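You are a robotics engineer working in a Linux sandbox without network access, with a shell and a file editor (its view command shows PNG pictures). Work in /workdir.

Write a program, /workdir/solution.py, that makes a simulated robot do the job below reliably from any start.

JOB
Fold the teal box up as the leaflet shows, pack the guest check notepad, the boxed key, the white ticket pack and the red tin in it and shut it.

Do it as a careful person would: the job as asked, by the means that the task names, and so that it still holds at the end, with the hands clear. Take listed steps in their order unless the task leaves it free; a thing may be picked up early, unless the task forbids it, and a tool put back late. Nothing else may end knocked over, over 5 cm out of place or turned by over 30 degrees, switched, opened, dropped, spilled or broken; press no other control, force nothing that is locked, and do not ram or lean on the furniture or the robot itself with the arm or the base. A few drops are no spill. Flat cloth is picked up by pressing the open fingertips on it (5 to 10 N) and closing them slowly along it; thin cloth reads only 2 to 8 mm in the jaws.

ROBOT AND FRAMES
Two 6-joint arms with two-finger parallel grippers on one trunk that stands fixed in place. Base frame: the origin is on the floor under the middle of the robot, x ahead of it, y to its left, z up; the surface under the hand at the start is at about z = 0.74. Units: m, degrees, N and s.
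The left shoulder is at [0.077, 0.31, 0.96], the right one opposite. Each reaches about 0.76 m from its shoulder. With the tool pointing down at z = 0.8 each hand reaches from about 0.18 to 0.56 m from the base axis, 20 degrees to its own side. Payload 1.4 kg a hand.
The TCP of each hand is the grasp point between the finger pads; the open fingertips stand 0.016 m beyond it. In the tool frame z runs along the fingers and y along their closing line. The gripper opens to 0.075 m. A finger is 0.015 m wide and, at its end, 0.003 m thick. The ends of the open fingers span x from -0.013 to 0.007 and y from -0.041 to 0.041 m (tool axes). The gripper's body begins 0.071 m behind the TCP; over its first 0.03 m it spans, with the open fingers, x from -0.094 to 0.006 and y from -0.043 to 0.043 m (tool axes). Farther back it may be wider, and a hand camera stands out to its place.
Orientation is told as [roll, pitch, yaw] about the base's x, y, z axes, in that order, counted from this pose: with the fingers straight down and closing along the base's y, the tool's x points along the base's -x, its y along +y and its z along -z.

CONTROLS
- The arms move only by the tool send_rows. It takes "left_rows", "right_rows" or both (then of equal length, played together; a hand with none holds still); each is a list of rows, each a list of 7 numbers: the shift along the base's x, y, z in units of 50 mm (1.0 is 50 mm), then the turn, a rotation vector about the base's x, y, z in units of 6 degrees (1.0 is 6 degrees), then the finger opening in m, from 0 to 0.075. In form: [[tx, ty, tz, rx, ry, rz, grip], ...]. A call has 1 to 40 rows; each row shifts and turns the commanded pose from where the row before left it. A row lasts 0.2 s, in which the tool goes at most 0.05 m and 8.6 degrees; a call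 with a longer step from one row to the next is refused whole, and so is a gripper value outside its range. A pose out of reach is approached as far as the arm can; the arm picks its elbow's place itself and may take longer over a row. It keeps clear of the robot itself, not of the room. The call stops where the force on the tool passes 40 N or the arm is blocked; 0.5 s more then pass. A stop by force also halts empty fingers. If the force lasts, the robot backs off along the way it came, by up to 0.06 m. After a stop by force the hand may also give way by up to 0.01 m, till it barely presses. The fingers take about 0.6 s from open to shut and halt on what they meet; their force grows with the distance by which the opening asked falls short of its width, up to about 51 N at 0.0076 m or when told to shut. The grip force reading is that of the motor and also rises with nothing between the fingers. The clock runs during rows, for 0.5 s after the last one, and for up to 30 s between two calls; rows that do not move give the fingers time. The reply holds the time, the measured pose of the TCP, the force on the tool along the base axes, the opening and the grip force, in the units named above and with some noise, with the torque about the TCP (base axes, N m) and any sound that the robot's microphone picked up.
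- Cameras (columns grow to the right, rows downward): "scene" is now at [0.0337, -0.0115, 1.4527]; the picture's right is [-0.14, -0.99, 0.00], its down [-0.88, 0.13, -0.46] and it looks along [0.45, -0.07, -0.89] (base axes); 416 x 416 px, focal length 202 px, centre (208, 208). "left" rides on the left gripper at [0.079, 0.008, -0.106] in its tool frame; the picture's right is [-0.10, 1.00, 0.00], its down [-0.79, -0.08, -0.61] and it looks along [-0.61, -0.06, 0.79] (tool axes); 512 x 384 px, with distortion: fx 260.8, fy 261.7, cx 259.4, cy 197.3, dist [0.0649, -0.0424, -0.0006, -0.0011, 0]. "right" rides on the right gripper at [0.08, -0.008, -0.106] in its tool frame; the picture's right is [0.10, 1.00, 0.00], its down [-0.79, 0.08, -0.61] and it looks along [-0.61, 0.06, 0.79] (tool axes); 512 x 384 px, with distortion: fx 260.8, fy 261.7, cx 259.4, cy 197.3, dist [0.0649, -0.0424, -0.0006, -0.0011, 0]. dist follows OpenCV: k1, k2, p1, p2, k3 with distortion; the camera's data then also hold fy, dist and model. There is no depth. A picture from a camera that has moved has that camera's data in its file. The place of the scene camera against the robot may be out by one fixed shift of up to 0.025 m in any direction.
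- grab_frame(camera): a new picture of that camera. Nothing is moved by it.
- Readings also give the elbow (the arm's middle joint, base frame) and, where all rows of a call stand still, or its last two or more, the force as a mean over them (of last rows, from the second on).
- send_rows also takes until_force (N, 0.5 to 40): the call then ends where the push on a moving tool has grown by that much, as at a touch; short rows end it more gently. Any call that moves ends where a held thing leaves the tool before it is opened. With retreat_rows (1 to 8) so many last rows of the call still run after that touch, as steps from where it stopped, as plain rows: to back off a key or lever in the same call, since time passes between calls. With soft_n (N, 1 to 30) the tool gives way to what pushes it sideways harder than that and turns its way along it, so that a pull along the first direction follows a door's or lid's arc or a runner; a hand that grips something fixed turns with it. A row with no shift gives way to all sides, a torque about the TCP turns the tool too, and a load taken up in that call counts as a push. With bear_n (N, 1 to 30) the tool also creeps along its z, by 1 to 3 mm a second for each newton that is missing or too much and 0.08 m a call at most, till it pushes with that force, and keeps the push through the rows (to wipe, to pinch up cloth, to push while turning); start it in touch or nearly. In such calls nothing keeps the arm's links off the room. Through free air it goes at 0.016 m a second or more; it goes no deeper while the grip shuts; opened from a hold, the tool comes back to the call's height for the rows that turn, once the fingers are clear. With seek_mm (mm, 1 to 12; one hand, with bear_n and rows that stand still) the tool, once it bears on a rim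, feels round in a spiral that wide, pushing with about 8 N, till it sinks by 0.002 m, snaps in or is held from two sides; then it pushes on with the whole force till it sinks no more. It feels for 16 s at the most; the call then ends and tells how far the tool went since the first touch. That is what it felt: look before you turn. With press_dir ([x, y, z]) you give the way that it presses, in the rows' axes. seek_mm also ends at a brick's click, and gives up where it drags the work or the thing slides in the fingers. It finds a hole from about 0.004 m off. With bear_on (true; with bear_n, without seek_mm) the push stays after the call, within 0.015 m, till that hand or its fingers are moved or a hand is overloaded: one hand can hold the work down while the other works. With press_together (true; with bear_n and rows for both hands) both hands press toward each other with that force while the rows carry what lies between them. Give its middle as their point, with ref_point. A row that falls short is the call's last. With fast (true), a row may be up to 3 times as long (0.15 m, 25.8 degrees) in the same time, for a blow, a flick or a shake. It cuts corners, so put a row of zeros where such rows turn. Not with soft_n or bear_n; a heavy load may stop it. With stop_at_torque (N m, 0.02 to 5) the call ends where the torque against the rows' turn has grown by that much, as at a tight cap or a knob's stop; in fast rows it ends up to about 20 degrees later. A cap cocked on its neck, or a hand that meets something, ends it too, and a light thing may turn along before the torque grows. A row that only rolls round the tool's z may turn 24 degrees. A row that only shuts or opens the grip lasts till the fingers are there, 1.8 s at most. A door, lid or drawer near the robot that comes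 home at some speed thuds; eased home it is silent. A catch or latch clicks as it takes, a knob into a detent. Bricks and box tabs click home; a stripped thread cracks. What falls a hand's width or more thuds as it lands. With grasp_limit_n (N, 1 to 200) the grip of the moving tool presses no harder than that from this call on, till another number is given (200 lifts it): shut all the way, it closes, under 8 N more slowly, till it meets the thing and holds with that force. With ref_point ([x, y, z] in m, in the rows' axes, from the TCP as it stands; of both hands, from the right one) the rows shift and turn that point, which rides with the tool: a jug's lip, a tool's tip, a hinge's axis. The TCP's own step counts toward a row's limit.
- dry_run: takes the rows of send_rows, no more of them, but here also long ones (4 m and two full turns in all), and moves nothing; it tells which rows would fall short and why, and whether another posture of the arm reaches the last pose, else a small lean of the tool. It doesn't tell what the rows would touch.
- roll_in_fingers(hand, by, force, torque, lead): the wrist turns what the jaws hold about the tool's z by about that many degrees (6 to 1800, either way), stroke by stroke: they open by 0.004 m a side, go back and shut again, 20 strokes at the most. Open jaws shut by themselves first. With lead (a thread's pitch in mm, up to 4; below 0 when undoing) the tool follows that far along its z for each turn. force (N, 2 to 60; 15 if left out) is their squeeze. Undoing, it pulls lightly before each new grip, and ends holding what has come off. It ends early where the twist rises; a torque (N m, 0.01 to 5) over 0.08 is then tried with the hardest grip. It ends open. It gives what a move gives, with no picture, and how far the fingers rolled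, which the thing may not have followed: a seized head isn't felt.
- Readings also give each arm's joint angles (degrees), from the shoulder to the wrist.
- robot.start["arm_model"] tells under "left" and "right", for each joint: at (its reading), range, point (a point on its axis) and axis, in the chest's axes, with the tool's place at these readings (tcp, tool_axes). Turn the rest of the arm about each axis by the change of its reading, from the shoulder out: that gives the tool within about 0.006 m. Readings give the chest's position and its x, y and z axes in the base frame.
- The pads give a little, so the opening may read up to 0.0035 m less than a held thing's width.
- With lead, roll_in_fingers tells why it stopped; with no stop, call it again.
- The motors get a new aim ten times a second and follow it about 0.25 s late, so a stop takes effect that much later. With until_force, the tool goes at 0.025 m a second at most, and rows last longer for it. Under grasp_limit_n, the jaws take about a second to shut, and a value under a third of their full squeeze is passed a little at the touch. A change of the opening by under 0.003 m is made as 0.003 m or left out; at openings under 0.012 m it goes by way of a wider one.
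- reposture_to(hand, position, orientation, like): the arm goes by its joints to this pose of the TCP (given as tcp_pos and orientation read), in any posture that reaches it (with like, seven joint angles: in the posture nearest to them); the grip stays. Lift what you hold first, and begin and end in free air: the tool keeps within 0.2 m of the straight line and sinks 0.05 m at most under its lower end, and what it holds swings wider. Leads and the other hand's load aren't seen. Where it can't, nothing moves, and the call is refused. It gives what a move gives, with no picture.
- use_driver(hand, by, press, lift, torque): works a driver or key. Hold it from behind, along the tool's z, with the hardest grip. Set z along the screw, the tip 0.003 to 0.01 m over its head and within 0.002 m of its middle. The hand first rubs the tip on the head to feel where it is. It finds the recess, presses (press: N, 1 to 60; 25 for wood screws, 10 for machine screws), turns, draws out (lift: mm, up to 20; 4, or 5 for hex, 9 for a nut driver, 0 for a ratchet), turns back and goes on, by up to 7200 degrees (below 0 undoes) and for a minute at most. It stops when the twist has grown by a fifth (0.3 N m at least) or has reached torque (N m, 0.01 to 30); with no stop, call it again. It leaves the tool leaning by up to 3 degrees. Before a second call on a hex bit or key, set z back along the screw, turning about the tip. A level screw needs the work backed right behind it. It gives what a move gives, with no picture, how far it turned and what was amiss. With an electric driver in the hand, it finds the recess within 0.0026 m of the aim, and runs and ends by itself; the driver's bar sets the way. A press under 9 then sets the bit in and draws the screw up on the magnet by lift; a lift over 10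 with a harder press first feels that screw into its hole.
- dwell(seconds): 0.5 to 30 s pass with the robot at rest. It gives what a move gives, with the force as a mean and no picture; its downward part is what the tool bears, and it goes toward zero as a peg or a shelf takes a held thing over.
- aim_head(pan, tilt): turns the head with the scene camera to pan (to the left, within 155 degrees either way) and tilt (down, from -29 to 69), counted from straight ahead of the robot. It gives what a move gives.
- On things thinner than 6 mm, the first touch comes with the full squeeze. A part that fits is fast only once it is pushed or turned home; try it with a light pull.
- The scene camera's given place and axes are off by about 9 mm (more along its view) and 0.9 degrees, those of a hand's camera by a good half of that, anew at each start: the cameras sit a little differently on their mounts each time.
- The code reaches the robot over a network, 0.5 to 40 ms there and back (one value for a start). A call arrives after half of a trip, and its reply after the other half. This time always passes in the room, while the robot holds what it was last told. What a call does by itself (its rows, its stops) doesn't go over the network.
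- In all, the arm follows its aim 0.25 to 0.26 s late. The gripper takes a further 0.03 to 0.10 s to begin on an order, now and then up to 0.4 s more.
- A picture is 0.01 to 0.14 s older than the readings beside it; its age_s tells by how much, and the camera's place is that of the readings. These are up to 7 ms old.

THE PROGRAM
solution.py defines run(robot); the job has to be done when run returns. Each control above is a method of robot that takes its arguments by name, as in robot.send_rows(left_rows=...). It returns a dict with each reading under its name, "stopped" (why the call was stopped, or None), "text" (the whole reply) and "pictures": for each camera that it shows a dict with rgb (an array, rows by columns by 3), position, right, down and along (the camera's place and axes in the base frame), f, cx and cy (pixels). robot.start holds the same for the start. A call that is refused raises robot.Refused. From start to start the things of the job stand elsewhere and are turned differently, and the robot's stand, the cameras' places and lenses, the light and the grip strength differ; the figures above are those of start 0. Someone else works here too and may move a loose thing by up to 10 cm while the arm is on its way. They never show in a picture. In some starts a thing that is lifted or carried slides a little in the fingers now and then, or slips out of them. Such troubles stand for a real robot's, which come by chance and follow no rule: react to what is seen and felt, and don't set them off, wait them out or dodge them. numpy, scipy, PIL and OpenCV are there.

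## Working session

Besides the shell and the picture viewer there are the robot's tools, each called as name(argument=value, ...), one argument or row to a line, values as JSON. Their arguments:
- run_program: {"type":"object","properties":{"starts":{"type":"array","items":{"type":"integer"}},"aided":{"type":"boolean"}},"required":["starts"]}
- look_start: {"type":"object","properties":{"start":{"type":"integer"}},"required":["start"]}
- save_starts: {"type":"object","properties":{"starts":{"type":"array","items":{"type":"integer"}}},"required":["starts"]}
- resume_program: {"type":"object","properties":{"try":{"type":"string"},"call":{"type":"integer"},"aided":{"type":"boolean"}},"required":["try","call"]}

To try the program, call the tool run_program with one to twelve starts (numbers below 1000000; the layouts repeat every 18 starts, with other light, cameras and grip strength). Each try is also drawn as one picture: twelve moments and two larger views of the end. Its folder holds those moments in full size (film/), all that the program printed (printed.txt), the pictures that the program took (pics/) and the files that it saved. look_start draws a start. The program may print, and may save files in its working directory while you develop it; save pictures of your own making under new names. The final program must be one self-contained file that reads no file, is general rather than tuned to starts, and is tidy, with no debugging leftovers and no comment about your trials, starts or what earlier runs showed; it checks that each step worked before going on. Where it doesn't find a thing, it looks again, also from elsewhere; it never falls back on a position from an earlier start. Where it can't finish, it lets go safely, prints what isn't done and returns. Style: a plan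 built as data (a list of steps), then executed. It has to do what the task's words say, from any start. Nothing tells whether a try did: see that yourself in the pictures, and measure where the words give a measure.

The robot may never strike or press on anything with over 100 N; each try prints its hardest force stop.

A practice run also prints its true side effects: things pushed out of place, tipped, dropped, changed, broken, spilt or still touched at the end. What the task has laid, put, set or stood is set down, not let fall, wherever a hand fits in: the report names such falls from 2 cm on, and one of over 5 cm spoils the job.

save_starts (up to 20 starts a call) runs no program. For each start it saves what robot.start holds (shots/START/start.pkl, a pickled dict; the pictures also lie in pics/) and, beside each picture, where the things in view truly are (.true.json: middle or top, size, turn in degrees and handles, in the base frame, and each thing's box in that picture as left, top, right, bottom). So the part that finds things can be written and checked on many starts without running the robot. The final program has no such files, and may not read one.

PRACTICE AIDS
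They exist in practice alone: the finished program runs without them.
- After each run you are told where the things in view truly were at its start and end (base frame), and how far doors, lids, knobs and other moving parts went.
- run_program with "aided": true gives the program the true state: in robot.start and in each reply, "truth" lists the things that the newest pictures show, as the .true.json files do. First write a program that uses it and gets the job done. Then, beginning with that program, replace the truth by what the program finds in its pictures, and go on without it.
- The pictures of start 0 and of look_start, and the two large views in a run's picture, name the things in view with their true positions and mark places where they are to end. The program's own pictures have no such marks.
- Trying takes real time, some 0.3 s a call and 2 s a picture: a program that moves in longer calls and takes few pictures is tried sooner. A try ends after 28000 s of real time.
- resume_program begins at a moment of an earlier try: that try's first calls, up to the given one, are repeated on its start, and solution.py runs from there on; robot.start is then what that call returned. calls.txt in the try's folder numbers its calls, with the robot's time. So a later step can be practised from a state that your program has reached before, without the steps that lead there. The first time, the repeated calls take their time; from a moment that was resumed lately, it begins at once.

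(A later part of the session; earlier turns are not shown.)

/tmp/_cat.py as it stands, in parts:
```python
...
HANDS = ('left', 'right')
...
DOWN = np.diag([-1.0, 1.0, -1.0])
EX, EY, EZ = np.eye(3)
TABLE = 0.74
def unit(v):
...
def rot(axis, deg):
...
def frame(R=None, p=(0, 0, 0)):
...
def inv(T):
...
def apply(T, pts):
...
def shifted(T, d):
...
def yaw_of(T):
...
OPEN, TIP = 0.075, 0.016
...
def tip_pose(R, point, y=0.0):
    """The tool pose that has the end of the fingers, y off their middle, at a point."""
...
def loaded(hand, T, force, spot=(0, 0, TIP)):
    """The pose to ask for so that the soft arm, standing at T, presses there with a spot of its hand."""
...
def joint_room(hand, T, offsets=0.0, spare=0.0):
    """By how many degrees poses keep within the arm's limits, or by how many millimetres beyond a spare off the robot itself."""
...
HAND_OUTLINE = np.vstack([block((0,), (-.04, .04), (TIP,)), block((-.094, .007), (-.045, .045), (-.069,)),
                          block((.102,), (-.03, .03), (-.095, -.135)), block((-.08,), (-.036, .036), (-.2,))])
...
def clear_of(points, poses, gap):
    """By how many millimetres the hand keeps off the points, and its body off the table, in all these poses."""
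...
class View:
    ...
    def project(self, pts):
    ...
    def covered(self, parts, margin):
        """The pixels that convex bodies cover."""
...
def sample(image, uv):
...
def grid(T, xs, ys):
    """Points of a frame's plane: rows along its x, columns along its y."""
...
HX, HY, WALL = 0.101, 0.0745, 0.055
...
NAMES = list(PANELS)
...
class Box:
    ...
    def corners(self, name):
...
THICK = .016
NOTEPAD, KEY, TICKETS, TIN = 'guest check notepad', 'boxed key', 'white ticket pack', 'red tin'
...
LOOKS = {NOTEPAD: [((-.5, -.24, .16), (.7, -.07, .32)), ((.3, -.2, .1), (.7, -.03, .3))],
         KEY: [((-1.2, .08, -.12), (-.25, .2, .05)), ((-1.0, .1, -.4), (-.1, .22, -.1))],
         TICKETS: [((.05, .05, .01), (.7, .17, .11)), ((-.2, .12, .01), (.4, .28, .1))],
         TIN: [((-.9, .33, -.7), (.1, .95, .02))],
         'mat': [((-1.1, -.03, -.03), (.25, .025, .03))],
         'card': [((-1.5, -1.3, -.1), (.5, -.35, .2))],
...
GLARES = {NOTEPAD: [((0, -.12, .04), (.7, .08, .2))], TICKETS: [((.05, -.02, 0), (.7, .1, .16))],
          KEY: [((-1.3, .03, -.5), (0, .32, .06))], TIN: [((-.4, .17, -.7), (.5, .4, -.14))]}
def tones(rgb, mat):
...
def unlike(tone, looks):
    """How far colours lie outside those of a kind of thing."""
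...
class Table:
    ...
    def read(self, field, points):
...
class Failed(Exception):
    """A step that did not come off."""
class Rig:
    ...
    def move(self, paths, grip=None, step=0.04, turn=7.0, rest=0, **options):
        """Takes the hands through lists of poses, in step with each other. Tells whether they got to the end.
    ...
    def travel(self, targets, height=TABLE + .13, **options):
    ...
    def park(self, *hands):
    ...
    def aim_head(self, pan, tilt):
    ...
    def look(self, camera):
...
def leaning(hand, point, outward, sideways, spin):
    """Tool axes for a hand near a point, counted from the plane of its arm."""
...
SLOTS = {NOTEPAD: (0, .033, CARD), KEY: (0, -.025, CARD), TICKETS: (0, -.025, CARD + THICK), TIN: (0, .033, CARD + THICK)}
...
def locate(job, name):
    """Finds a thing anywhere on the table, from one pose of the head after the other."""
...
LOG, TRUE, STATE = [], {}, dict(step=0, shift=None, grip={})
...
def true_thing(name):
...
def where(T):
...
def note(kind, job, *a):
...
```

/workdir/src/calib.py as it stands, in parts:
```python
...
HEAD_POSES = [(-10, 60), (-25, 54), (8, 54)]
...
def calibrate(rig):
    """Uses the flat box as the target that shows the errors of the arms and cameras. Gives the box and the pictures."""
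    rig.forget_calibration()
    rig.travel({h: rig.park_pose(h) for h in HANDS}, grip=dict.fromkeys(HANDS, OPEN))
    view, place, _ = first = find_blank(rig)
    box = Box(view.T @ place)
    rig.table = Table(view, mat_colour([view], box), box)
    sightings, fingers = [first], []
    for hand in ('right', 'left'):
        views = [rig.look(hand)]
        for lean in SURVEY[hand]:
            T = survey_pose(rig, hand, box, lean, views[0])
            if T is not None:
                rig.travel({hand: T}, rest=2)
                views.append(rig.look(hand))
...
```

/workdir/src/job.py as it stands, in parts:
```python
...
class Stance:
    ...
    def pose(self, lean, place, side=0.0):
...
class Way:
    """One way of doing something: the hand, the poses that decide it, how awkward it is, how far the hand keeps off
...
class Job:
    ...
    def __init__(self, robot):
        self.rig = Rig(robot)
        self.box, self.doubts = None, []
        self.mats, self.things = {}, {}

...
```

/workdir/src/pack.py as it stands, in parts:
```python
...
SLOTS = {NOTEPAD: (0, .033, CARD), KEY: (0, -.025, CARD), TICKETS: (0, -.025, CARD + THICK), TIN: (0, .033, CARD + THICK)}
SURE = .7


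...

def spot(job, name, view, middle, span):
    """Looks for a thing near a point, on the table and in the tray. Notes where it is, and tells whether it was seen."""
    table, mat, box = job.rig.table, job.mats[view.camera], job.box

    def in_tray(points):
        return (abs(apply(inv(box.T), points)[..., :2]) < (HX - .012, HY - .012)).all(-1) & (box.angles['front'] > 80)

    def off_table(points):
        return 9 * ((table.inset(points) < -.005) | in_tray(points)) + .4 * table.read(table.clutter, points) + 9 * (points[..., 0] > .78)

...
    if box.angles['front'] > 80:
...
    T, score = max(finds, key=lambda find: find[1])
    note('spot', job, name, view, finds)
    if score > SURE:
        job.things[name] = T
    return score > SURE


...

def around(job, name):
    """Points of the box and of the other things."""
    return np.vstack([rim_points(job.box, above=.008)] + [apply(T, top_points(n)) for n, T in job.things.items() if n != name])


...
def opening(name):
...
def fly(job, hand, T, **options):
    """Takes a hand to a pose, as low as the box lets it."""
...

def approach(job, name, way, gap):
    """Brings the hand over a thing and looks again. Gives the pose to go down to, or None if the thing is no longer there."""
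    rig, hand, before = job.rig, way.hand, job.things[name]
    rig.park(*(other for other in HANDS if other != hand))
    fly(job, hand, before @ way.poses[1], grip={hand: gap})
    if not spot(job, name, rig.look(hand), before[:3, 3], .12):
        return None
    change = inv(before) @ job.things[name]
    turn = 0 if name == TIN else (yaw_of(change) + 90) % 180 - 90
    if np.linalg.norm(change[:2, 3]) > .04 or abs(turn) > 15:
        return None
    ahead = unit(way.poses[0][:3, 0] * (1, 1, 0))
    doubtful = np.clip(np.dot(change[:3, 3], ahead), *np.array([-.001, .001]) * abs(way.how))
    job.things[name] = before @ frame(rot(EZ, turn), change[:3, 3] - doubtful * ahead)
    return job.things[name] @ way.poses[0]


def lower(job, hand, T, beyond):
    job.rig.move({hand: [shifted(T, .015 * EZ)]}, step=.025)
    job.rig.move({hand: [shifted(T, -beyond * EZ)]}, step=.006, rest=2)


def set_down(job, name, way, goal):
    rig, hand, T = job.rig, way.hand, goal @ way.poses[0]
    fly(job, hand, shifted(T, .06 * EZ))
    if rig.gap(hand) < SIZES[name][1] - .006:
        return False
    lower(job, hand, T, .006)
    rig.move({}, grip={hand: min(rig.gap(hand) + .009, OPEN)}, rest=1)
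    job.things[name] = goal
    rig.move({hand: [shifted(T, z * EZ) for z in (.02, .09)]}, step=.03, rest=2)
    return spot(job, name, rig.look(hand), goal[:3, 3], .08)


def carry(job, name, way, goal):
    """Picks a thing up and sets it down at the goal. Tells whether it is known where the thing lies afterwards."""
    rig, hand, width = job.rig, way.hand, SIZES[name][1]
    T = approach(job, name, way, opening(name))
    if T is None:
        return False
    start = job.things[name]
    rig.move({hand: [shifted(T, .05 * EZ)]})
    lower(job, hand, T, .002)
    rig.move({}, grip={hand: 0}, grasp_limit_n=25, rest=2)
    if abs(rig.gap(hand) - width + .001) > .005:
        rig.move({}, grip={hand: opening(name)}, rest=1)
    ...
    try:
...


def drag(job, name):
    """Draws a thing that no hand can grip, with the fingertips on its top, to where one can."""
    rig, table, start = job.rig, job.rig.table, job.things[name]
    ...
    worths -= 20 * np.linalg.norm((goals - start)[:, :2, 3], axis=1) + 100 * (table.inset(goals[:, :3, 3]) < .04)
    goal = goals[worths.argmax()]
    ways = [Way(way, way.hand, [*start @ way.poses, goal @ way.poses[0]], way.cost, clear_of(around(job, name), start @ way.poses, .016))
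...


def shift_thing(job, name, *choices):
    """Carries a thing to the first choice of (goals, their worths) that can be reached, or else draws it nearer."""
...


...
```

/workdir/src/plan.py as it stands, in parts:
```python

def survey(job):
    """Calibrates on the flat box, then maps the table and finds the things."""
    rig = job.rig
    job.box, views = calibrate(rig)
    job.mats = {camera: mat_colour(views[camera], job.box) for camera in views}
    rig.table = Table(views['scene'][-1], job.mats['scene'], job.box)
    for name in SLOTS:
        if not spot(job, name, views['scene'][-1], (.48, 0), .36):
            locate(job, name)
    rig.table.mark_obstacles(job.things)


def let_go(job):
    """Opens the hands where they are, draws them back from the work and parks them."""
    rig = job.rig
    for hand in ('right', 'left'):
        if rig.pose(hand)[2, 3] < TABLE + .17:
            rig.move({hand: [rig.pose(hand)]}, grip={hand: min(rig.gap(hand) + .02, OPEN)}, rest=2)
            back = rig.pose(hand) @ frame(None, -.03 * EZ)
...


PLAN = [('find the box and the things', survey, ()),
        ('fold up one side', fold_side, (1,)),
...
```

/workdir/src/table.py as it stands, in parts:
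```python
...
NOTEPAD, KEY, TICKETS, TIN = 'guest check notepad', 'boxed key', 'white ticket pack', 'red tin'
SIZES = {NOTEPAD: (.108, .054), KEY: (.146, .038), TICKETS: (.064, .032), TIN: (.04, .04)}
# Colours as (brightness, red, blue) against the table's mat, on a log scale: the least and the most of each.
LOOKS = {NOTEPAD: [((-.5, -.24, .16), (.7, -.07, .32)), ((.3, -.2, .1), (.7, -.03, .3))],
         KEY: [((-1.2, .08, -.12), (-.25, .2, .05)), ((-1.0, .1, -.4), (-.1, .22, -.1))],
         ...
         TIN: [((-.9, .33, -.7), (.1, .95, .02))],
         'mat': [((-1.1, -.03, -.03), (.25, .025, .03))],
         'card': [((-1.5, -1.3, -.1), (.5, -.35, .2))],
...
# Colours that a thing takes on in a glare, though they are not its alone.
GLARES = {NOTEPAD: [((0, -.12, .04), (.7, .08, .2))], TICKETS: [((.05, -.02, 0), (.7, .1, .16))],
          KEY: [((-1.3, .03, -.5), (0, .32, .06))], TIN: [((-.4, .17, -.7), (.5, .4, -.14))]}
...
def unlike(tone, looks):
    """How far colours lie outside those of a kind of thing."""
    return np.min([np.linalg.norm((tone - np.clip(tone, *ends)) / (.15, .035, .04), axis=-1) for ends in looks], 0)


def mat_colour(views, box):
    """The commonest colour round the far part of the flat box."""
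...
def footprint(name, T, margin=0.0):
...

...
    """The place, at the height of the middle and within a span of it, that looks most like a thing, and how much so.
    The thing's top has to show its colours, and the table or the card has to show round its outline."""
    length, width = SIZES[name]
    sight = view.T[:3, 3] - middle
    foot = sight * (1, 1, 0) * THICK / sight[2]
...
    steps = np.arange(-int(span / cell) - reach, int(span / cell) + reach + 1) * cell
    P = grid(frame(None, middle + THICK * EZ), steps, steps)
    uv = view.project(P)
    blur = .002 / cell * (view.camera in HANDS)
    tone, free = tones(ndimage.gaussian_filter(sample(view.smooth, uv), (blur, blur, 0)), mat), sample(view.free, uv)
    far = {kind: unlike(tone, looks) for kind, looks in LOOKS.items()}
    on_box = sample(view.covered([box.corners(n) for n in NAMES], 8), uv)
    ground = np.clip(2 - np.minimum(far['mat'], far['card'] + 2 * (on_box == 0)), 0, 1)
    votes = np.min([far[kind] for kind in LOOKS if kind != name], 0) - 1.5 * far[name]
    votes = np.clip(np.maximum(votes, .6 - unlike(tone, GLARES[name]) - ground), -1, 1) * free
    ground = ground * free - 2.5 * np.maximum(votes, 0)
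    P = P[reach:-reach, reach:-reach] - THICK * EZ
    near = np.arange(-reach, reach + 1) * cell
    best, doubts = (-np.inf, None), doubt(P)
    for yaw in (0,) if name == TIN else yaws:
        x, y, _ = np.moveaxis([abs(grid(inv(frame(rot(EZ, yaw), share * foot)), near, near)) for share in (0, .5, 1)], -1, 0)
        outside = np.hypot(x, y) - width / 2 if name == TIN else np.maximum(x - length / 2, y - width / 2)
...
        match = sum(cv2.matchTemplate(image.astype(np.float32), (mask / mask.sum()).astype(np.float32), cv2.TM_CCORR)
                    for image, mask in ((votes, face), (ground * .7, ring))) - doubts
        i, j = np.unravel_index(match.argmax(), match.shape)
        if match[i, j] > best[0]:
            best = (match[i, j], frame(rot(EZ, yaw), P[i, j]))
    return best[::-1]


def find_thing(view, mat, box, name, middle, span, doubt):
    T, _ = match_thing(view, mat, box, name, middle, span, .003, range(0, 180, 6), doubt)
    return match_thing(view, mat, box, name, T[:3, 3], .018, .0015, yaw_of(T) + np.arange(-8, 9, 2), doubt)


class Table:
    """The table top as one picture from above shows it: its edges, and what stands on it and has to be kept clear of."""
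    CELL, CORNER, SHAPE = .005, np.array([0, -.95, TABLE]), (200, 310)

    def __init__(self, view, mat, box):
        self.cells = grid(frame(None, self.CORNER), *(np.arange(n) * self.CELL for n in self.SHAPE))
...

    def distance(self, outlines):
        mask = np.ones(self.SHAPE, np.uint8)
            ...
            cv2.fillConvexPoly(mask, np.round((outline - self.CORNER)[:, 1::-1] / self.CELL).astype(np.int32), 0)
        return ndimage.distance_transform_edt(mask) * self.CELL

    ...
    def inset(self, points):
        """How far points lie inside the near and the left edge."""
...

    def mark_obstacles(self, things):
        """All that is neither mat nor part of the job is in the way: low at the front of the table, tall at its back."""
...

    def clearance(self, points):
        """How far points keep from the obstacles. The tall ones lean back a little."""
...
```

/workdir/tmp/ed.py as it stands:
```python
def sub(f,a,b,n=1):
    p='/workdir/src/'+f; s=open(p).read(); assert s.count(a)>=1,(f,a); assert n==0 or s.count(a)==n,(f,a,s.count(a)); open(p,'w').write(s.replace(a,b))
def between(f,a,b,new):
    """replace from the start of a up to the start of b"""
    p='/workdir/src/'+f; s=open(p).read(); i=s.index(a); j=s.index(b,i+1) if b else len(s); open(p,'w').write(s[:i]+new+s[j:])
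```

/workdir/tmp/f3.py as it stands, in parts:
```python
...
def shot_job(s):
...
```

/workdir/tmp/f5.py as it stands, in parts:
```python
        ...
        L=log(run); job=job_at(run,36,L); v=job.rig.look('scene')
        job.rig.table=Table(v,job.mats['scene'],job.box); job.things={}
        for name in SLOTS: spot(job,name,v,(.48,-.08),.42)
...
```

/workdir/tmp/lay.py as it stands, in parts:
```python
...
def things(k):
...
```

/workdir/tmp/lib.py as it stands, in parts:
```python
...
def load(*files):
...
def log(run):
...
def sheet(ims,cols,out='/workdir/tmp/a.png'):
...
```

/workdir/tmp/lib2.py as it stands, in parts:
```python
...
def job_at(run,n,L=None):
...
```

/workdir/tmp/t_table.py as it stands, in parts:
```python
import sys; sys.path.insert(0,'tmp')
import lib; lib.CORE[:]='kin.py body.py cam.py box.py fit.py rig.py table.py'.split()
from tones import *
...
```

View /workdir/tmp/a.png

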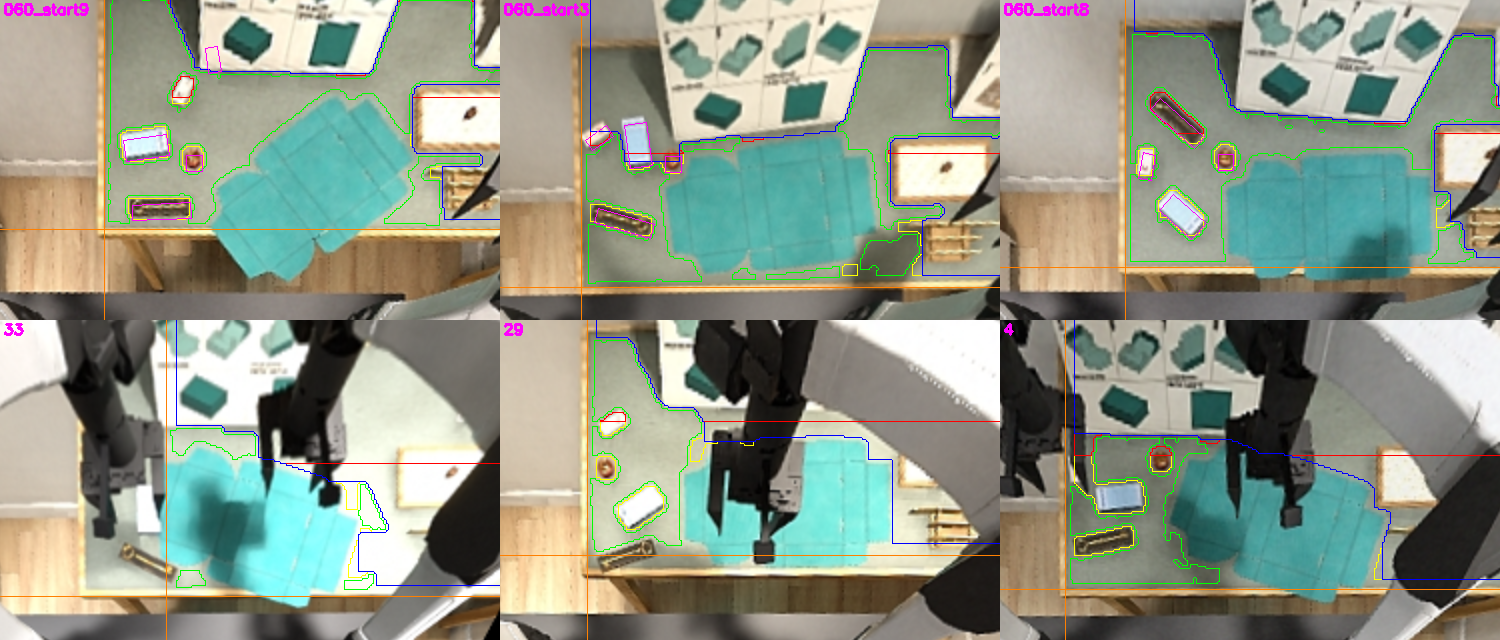

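```bash
cd /workdir/tmp && cat > f6.py <<'EOF'
from lib2 import *
import cv2
from f3 import shot_job
def maps(job,v,name,mid):
    st=np.arange(-.15,.15,.0015); uv=v.project(grid(frame(None,np.array([*mid,TABLE+THICK])),-st,-st))
    tone=tones(sample(v.smooth,uv),job.mats['scene'])
    far={k:unlike(tone,l) for k,l in LOOKS.items()}
    ground=np.clip(2-far['mat'],0,1)
    votes=np.min([far[k] for k in LOOKS if k!=name],0)-1.5*far[name]
    votes=np.clip(np.maximum(votes,.6-unlike(tone,GLARES[name])-ground),-1,1)
    im=np.stack([np.maximum(votes,0),ground,np.maximum(-votes,0)*.5],-1)
    return [cv2.resize(i,None,fx=1.5,fy=1.5) for i in (sample(v.rgb,uv),(im*255).astype(np.uint8))],tone
L=log('060_start9'); job=job_at('060_start9',36,L); v=job.rig.look('scene')
ims,tone=maps(job,v,TICKETS,(.73,0)); print(job.mats['scene'],tone[130,70].round(2),tone[80,120].round(2))
for s,m in ((4,(.62,.05)),(29,(.5,.12)),(1,(.62,.05))):
    job,v=shot_job(s); ims+=maps(job,v,TICKETS,m)[0]
sheet(ims,4)
EOF
python3 f6.py
```

```text
[176.642 176.811 156.474] [0.35 0.01 0.08] [0.29 0.06 0.02]
```

View /workdir/tmp/a.png

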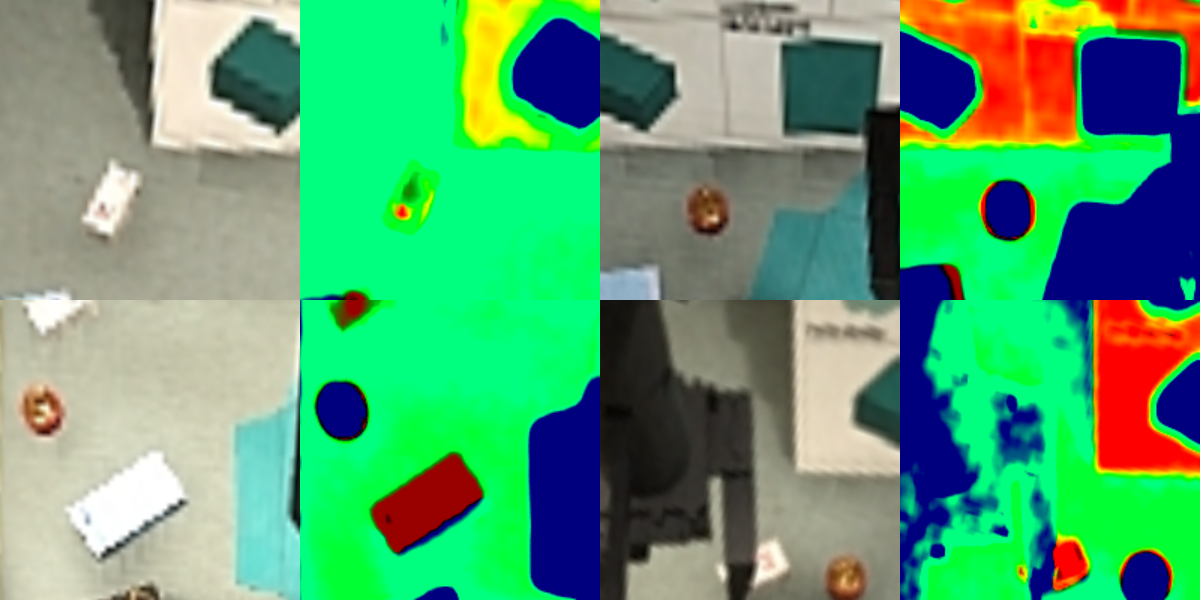

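```bash
cd /workdir && cat > /tmp/e4.py <<'EOF'
import sys; sys.path.insert(0,'/workdir/tmp')
from ed import *
between('table.py',"def match_thing(","class Table",'''def match_thing(view, mat, box, name, middle, span, cell, yaws, doubt):
    """The places, at the height of the middle and within a span of it, that look most like a thing, and how much so.
    The thing's top has to show its colours, and the table or the card has to show round its outline."""
    length, width = SIZES[name]
    sight = view.T[:3, 3] - middle
    foot = sight * (1, 1, 0) * THICK / sight[2]
    reach = int((np.hypot(length, width) / 2 + np.linalg.norm(foot) + .016) / cell)
    steps = np.arange(-int(span / cell) - reach, int(span / cell) + reach + 1) * cell
    P = grid(frame(None, middle + THICK * EZ), steps, steps)
    uv = view.project(P)
    blur = .002 / cell * (view.camera in HANDS)
    tone, free = tones(ndimage.gaussian_filter(sample(view.smooth, uv), (blur, blur, 0)), mat), sample(view.free, uv)
    tone[..., 0] -= sheen(tone[..., 0] * free, cell)
    far = {kind: unlike(tone, looks) for kind, looks in LOOKS.items()}
    on_box = sample(view.covered([box.corners(n) for n in NAMES], 8), uv)
    ground = np.clip(2 - np.minimum(far['mat'], far['card'] + 2 * (on_box == 0)), 0, 1)
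    votes = np.min([far[kind] for kind in LOOKS if kind != name], 0) - 1.5 * far[name]
    votes = np.clip(np.maximum(votes, .8 * np.minimum(far['mat'], 1) - unlike(tone, GLARES[name])), -1, 1) * free
    ground = ground * free - 2 * np.maximum(votes, 0)
    P = P[reach:-reach, reach:-reach] - THICK * EZ
    near = np.arange(-reach, reach + 1) * cell

    def match(yaw):
        x, y, _ = np.moveaxis([abs(grid(inv(frame(rot(EZ, yaw), share * foot)), near, near)) for share in (0, .5, 1)], -1, 0)
        outside = np.hypot(x, y) - width / 2 if name == TIN else np.maximum(x - length / 2, y - width / 2)
        face, ring = np.clip(.5 - outside[0] / cell, 0, 1), np.clip(.5 + (.006 - abs(outside.min(0) - .008)) / cell, 0, 1)
        return sum(cv2.matchTemplate(image.astype(np.float32), (mask / mask.sum()).astype(np.float32), cv2.TM_CCORR)
                   for image, mask in ((votes, face), (ground * .7, ring)))

    scores = np.array([match(yaw) for yaw in yaws[:1 if name == TIN else None]]) - doubt(P)
    best = scores.max(0)
    tops = np.argwhere(best == ndimage.maximum_filter(best, int(.05 / cell)))
    return [(frame(rot(EZ, yaws[scores[:, i, j].argmax()]), P[i, j]), best[i, j]) for i, j in tops[np.argsort(-best[tuple(tops.T)])[:4]]]


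def stands_out(view, mat, name, T):
    """How clearly a thing is set off from what lies round it, on the side where it is least so: from 0 to 1."""
    size, contrasts = np.array([*SIZES[name], 0]) / 2, [1]
    for out in (EX, EY, -EX, -EY):
        edge = size * (out + np.outer(np.linspace(-.5, .5, 9), np.cross(EZ, out)) * (.5 if name == TIN else 1))
        facing = np.dot(apply(inv(T), view.T[:3, 3]) - size * out, out) > 0
        uv = view.project(apply(T, [edge - .007 * out + THICK * EZ, edge + .008 * out + THICK * EZ * (not facing)]))
        free = sample(view.free, uv).all(0)
        if free.sum() > 3:
            inner, outer = np.median(tones(sample(view.smooth, uv), mat)[:, free], 1)
            contrasts.append(np.linalg.norm((inner - outer) / TONE_STEP))
    return min(contrasts)


def find_thing(view, mat, box, name, middle, span, doubt):
    rough = match_thing(view, mat, box, name, middle, span, .003, range(0, 180, 6), doubt)
    fine = [match_thing(view, mat, box, name, T[:3, 3], .018, .0015, yaw_of(T) + np.arange(-8, 9, 2), doubt)[0]
            for T, score in rough if score > rough[0][1] - .7]
    return max(((T, score - .7 * (1 - stands_out(view, mat, name, T))) for T, score in fine), key=lambda find: find[1])


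''')
sub('table.py',"/ (.15, .035, .04), axis=-1) for ends in looks], 0)\n","""/ TONE_STEP, axis=-1) for ends in looks], 0)


def sheen(brightness, cell):
    \"\"\"How much brighter than the mat the surroundings of each cell are.\"\"\"
    every = int(.012 / cell)
    return cv2.resize(np.maximum(ndimage.median_filter(brightness[::every, ::every], 13), 0), brightness.shape[::-1])
""")
sub('table.py',"LOOKS = {NOTEPAD","TONE_STEP = (.15, .035, .04)\nLOOKS = {NOTEPAD")
sub('table.py',"'mat': [((-1.1, -.03, -.03), (.25, .025, .03))]","'mat': [((-1.1, -.03, -.03), (.08, .025, .03))]")
sub('table.py',"((.05, -.02, 0), (.7, .1, .16))","((.12, -.02, 0), (.7, .1, .16))")
between('table.py',"    def __init__(self, view, mat, box):","    def distance",'''    def __init__(self, view, mat, box, things):
        self.cells = grid(frame(None, self.CORNER), *(np.arange(n) * self.CELL for n in self.SHAPE))
        uv = view.project(self.cells)
        colours = sample(view.smooth, uv)
        tone = tones(colours, mat)
        even = np.linalg.norm([ndimage.gaussian_gradient_magnitude(tone[..., k], .7) / most for k, most in enumerate((.05, .025, .025))], axis=0) < 1
        tone[..., 0] = np.minimum(tone[..., 0], 0)
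        mat_like = even & ((unlike(tone, LOOKS['mat']) < 1) | (colours.max(-1) > 245)) & (sample(view.free, uv) > 0)
        mat_like = ndimage.binary_opening(mat_like, np.ones((3, 3)))
        blank = self.distance([box.corners(n) for n in NAMES])
        ours = (blank < .015) | (self.distance([footprint(name, T) for name, T in things.items()]) < .025)
        labels, _ = ndimage.label(mat_like | (ours & (blank > .015)))
        self.bare = mat_like & np.isin(labels, labels[(blank < .03) & (labels > 0)])
        self.front = np.percentile(self.cells[self.bare, 0], .3) - .015
        self.left = np.percentile(self.cells[self.bare, 1], 99.7) + .015
        taken = ndimage.binary_opening(~ndimage.binary_dilation(self.bare) & ~ours & (self.inset(self.cells) > .025), np.ones((5, 5)))
        tall = taken & (self.cells[..., 0] > self.front + .33)
        self.clutter = ndimage.binary_opening(taken, np.ones((18, 18)))
        self.low, self.tall = ((ndimage.distance_transform_edt(~mask) - 1) * self.CELL for mask in (taken, tall))

''')
between('table.py',"    def mark_obstacles","    def clearance","")
sub('table.py',"return ndimage.distance_transform_edt(mask) * self.CELL","return ndimage.distance_transform_edt(mask) * self.CELL + mask.all()")
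sub('table.py','''and what stands on it and has to be kept clear of."""''','''and what stands on it and has to be kept clear of.
    That is all that is neither mat nor part of the job: low at the front of the table, tall at its back."""''')
sub('calib.py',"Table(view, mat_colour([view], box), box)","Table(view, mat_colour([view], box), box, {})")
between('plan.py',"def survey(","def let_go",'''def survey(job):
    """Calibrates on the flat box and maps the table."""
    job.box, views = calibrate(job.rig)
    job.mats = {camera: mat_colour(views[camera], job.box) for camera in views}
    job.rig.table = Table(views['scene'][-1], job.mats['scene'], job.box, {})


def find_things(job):
    """Finds the things, and maps the table again without them."""
    rig = job.rig
    for name in SLOTS:
        locate(job, name)
    rig.park(*HANDS)
    rig.aim_head(*HEAD_POSES[0])
    rig.table = Table(rig.look('scene'), job.mats['scene'], job.box, job.things)


''')
sub('plan.py',"PLAN = [('find the box and the things', survey, ()),","PLAN = [('find the box', survey, ()),\n        ('find the things', find_things, ()),")
EOF
python3 /tmp/e4.py && cd tmp && sed -i "s/Table(v,job.mats\['scene'\],job.box)/Table(v,job.mats['scene'],job.box,{})/" f3.py f5.py && python3 f3.py; python3 f2.py | awk '{ for(i=1;i<=NF;i++) if ($i ~ /^[01]\.[0-9][0-9]$/ && $i<1.15) {print; break} }' | cut -c1-150;  python3 f2.py | grep 'start9\|512'
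```

```text
1 t pack 0.91 [-368,434] free 0.2
2 otepad 0.75 [-17,12] free 0.4
4 t pack 0.76 [87,-86] free 0.1
5 t pack 0.75 [31,-8] free 0.2
9 otepad 0.52 [85,141] free 0.0
10 t pack 1.49 [-13,-7] free 1.0
11 t pack 0.56 [103,203] free 0.1
17 otepad 0.58 [-12,13] free 0.7
19 otepad 0.94 [20,5] free 0.8
21 t pack 0.57 [-108,474] free 0.0
22 otepad 0.95 [-12,8] free 0.5 | ed key 0.80 [-23,5] free 0.8 | t pack 0.55 [92,-100] free 0.0
27 otepad 0.51 [108,135] free 0.0
30 ed key 0.57 [77,2] free 0.8 | t pack 0.74 [-261,241] free 0.1
32 otepad 0.90 [-13,1] free 0.8
33 ed key 0.88 [-462,-117] free 0.4 | t pack 0.76 [-43,124] free 0.0
48 ed key 0.42 [250,269] free 0.9 | t pack 0.85 [-36,615] free 0.1 | ed tin 0.48 [-52,231] free 1.0
start0 558 right ed key 0.87 [-2,-0,-1] | t pack 1.28 [-0,0,1]
start0 586 right otepad 0.96 [-3,-0,-2] | ed tin 1.34 [-1,-3,0]
start1 158 left ed key 0.96 [-4,-0,0]
start1 167 left ed key 0.94 [-5,1,-2]
start1 176 left ed key 0.95 [-4,-0,0]
start1 185 left ed key 0.95 [-4,-0,0]
start3 36 scene otepad 1.12 [9,-1,-2] | ed key 1.65 [3,-1,1] | t pack 1.52 [-4,-6,1] | ed tin 1.49 [-1,-1,0]
start8 508 left ed key 1.08 [3,10,0]
start0 512 right ed key 1.44 [-19,1,0]
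start9 36 scene otepad 1.57 [-1,6,-1] | ed key 1.66 [1,3,1] | t pack 1.45 [-0,1,2] | ed tin 1.45 [2,-2,0]
```

```bash
cd /workdir && cat > /tmp/e5.py <<'EOF'
import sys; sys.path.insert(0,'/workdir/tmp')
from ed import *
sub('table.py',"""        tone[..., 0] = np.minimum(tone[..., 0], 0)
        mat_like = even & ((unlike(tone, LOOKS['mat']) < 1) | (colours.max(-1) > 245)) & (sample(view.free, uv) > 0)
        mat_like = ndimage.binary_opening(mat_like, np.ones((3, 3)))
""","""        plain, shiny = (ndimage.binary_opening(even & mask & (sample(view.free, uv) > 0), np.ones((3, 3))) for mask in
                        (unlike(tone, LOOKS['mat']) < 1, (unlike(tone * (0, 1, 1), LOOKS['mat']) < 1) | (colours.max(-1) > 245)))
""")
sub('table.py',"""        labels, _ = ndimage.label(mat_like | (ours & (blank > .015)))
        self.bare = mat_like & np.isin(labels, labels[(blank < .03) & (labels > 0)])
""","""        reached = ndimage.binary_propagation(plain & (blank < .03), mask=plain | (ours & (blank > .015)))
        self.bare = ndimage.binary_propagation(plain & reached, mask=shiny)
""")
EOF
python3 /tmp/e5.py && cd tmp && cat > r1.py <<'EOF'
from lib2 import *
import json
def ways(name,hand,slants,sides=(0,)):
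    spare = max(SIZES[name][0] / 2 - .022, 0)
    for slant, side, along, spin in itertools.product(slants, sides, {0, -spare / 2, spare / 2,spare,-spare}, range(0, 360, 30 if name == TIN else 180)):
        G = tip_pose(rot(EZ, spin) @ rot(EY, -slant) @ rot(EX,side) @ DOWN, [along, 0, .002 + .007 * np.sin(np.radians(abs(slant)))])
        yield (slant,side,round(along,3)),np.array([G, shifted(G, .05 * EZ)])
for s in range(18):
    th={t['name']:t for t in json.load(open(f'/workdir/shots/{s}/pics/000_scene.true.json'))['things']}
    for f in ('left','right'):
        for t in json.load(open(f'/workdir/shots/{s}/pics/000_{f}.true.json'))['things']: th.setdefault(t['name'],t)
    for alt in (s+18,s+36):
        if os.path.exists(f'/workdir/shots/{alt}'):
            for t in json.load(open(f'/workdir/shots/{alt}/pics/000_scene.true.json'))['things']: th.setdefault(t['name'],t)
    TRUE.clear(); TRUE.update(th); out=[]
    for name in SLOTS:
        T=true_thing(name)
        if T is None: out.append(name[-6:]+' ?'); continue
        res=[]
        for sl,sd in (((0,10,-10,20,-20,30,-30),(0,)),((36,-36),(0,)),((0,10,-10,20,-20,30,-30,36,-36),(10,-10))):
            best=max(((joint_room(h,T@P).min(),h,w) for h in HANDS for w,P in ways(name,h,sl,sd) if apply(T@P[0],HAND_OUTLINE[2:])[:,2].min()>TABLE+.008),key=lambda x:x[0])
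            res.append(f'{best[0]:.0f} {best[1][0]} {best[2]}')
            if best[0]>6: break
        if len(res)>1: out.append(f'{name[-6:]} {where(T)}: '+' / '.join(res))
    print(s,' | '.join(out))
EOF
python3 r1.py
```

```text
0 t pack (0.635,0.149,110): 3 l (-30, 0, 0.01) / 3 l (-36, 0, 0.01) / 38 l (36, 10, 0.01)
1 
2 ed tin (0.671,0.031,-118): -24 l (-30, 0, 0) / -20 l (36, 0, 0) / -10 l (-36, 10, 0)
3 
4 
5 t pack (0.651,0.155,-114): -43 r (-30, 0, 0.01) / -33 r (-36, 0, 0.01) / -19 l (-36, 10, -0.01)
6 
7 t pack (0.712,0.138,-174): -35 l (30, 0, 0.01) / -21 l (36, 0, 0.01) / -13 l (36, -10, 0.01)
8 
9 t pack (0.681,0.037,-28): -34 l (30, 0, -0.01) / -19 l (36, 0, -0.01) / -18 l (36, 10, -0.01)
10 
11 t pack (0.654,0.215,124): -6 l (-30, 0, 0.01) / 15 l (36, 0, 0.01)
12 
13 
14 
15 
16 ed tin (0.670,0.078,168): -20 l (-20, 0, 0) / -10 l (36, 0, 0) / 6 l (36, 10, 0)
17 
```

```bash
cd /workdir && cat > /tmp/e6.py <<'EOF'
import sys; sys.path.insert(0,'/workdir/tmp')
from ed import *
sub('pack.py',"SURE = .7\n","")
between('pack.py',"def spot(","def around",'''def search(job, name, view, middle, span):
    """The best match for a thing near a point, on the table and in the tray, and its score."""
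    table, mat, box = job.rig.table, job.mats[view.camera], job.box

    def in_tray(points):
        return (abs(apply(inv(box.T), points)[..., :2]) < (HX - .012, HY - .012)).all(-1) & (box.angles['front'] > 80)

    def off_table(points):
        return 9 * ((table.inset(points) < -.005) | (points[..., 0] > .78) | in_tray(points)) + .4 * table.read(table.clutter, points)

    finds = [find_thing(view, mat, box, name, np.array([*middle[:2], TABLE]), span, off_table)]
    if box.angles['front'] > 80:
        finds.append(find_thing(view, mat, box, name, box.T[:3, 3] + SLOTS[name][2] * EZ, HX, lambda points: 9 * ~in_tray(points) - .25))
    note('spot', job, name, view, finds)
    return max(finds, key=lambda find: find[1])


def spot(job, name, hand):
    """Looks for a thing from the hand over it. Notes where it is, and tells whether it was seen."""
    T, score = search(job, name, job.rig.look(hand), job.things[name][:3, 3], .12)
    if score > .7:
        job.things[name] = T
    return score > .7


def overviews(rig):
    """Pictures of the whole table: from the head, then from the hands."""
    for pan, tilt in HEAD_POSES:
        rig.aim_head(pan, tilt)
        yield rig.look('scene')
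    for hand, y in (('left', .15), ('right', -.2)):
        for x, lean in ((.36, 0), (.46, 25)):
            rig.travel({hand: frame(leaning(hand, (x, y), lean, 0, 0), (x, y, 1.0))}, grip={hand: OPEN}, rest=2)
            yield rig.look(hand)
        rig.park(hand)


def locate(job, name):
    """Finds a thing anywhere on the table, looking from one place after the other till it is sure."""
    job.rig.park(*HANDS)
    finds = []
    for view in overviews(job.rig):
        finds.append(search(job, name, view, (.48, -.08), .42))
        if finds[-1][1] > 1.05:
            break
    job.rig.park(*HANDS)
    job.rig.aim_head(*HEAD_POSES[0])
    T, score = max(finds, key=lambda find: find[1])
    if score < .8:
        raise Failed(f'the {name} was not found')
    job.things[name] = T


def grip_ways(name, hand):
    """The ways to take a thing across its width, in its own frame."""
    spare = max(SIZES[name][0] / 2 - .022, 0)
    for slant, along, spin in itertools.product(range(-30, 31, 10), {0, -spare / 2, spare / 2}, range(0, 360, 30 if name == TIN else 180)):
        G = tip_pose(rot(EZ, spin) @ rot(EY, -slant) @ DOWN, [along, 0, .002 + .007 * np.sin(np.radians(abs(slant)))])
        yield Way(slant, hand, [G, shifted(G, .06 * EZ)], abs(slant) / 5 + 200 * abs(along))


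def drag_ways(job, name, shift):
    """The ways to hook the shut fingers over a thing's far edge, or to set them on its top, and draw it along."""
    start, points = job.things[name], around(job, name)
    half = np.min(np.array(SIZES[name]) / 2 / (abs(unit(shift) @ start[:3, :2]) + 1e-6))
    for hand, beyond, lean, spin in itertools.product(HANDS, (.006, -.004, -.012), (10, 30, 42, 49, 55), (90, -90, 0)):
        point = start[:3, 3] - unit(shift) * ((SIZES[name][0] / 2 if name == TIN else half) + beyond) + (THICK - .004 * (beyond > 0)) * EZ
        T = tip_pose(leaning(hand, point, lean, 0, spin), point)
        poses = [T, shifted(T, .04 * EZ), shifted(T, shift)]
        yield Way(None, hand, poses, lean / 20 - 400 * beyond, clear_of(points, poses, 0))


''')
between('pack.py',"def approach(","def lower",'''def approach(job, name, hand, T, gap):
    """Brings the hand over a thing and looks again. Gives how the thing lies against where it was thought to lie, or None
    if it has gone. Where the head has twice seen it and the hand twice has not, the head is believed."""
    rig, before = job.rig, job.things[name]
    rig.park(*(other for other in HANDS if other != hand))
    fly(job, hand, T, grip={hand: gap})
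    if not spot(job, name, hand):
        again = np.linalg.norm(job.missed.get(name, np.inf) - before[:3, 3]) < .015
        job.missed[name] = before[:3, 3]
        return (np.zeros(3), 0) if again else None
    change, job.things[name] = inv(before) @ job.things[name], before
    turn = 0 if name == TIN else (yaw_of(change) + 90) % 180 - 90
    if np.linalg.norm(change[:2, 3]) < .04 and abs(turn) < 15:
        return change[:3, 3], turn


''')
sub('pack.py',"    return spot(job, name, rig.look(hand), goal[:3, 3], .08)","    return spot(job, name, hand)")
sub('pack.py',"""    T = approach(job, name, way, opening(name))
    if T is None:
        return False
    start = job.things[name]
""","""    seen = approach(job, name, hand, job.things[name] @ way.poses[1], opening(name))
    if seen is None:
        return False
    (shift, turn), ahead = seen, unit(way.poses[0][:3, 0] * (1, 1, 0))
    doubtful = np.clip(np.dot(shift, ahead), *np.array([-.001, .001]) * abs(way.how))
    start = job.things[name] = job.things[name] @ frame(rot(EZ, turn), shift - doubtful * ahead)
    T = start @ way.poses[0]
""")
between('pack.py',"    goal = goals[worths.argmax()]","def shift_thing",'''    shift = (goals[worths.argmax()] - start)[:3, 3]
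    way = job.best(drag_ways(job, name, shift), f'the {name}')
    seen = approach(job, name, way.hand, way.poses[1], .03)
    if seen is not None:
        T = shifted(way.poses[0], start[:3, :3] @ seen[0] / 2)
        rig.move({}, grip={way.hand: 0}, grasp_limit_n=25)
        lower(job, way.hand, T, .002)
        path = [shifted(T, share * (shift + .01 * unit(shift))) for share in np.linspace(0, 1, 6)]
        rig.move({way.hand: [loaded(way.hand, P, 2 * unit(shift) - 5 * EZ) for P in path]}, step=.012, rest=2)
        rig.move({way.hand: [shifted(rig.pose(way.hand), z * EZ - .004 * unit(shift)) for z in (.005, .07)]})
    return False


''')
sub('pack.py','"""Draws a thing that no hand can grip, with the fingertips on its top, to where one can."""','"""Draws a thing that no hand can grip to where one can."""')
sub('job.py',"self.mats, self.things = {}, {}","self.mats, self.things, self.missed = {}, {}, {}")
EOF
python3 /tmp/e6.py && ./build.sh && python3 tmp/undefined.py && cat > src/e_b.py <<'EOF'


def main(job):
    steps(job, None, 7)
EOF
./build.sh e_b.py; grep -n "^PLAN" -A16 src/plan.py
```

```text
undefined set()
unused ['run', 'run'] twice {'run'}
35:PLAN = [('find the box', survey, ()),
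36-        ('find the things', find_things, ()),
37-        ('fold up one side', fold_side, (1,)),
38-        ('turn the box so that its lid is on the left', turn_lid_left, ()),
39-        ('fold up the other side', fold_side, (2,)),
40-        ('loosen the inner wall', loosen_inner_wall, ()),
41-        ('turn in the ears', fold_ears, ()),
42-        ('fold up the front wall and roll the inner wall over the ears', fold_front, ()),
43-        ('fold up the first wing', fold_panel, ('wing-',)),
44-        ('fold up the second wing', fold_panel, ('wing+',)),
45-        ('fold up the flap', fold_panel, ('flap',)),
46-        ('fold up the back wall', fold_back, ()),
47-        ('seat the front wall', seat_ridge, ()),
48-        ('lay the box ready for packing', lay_ready, ()),
49-        *((f'pack the {name}', pack, (name,)) for name in SLOTS),
50-        ('shut the lid', shut, ())]
51-ATTEMPTS = 4
```

```bash
cd /workdir && ./build.sh
```

```text
(no output)
```

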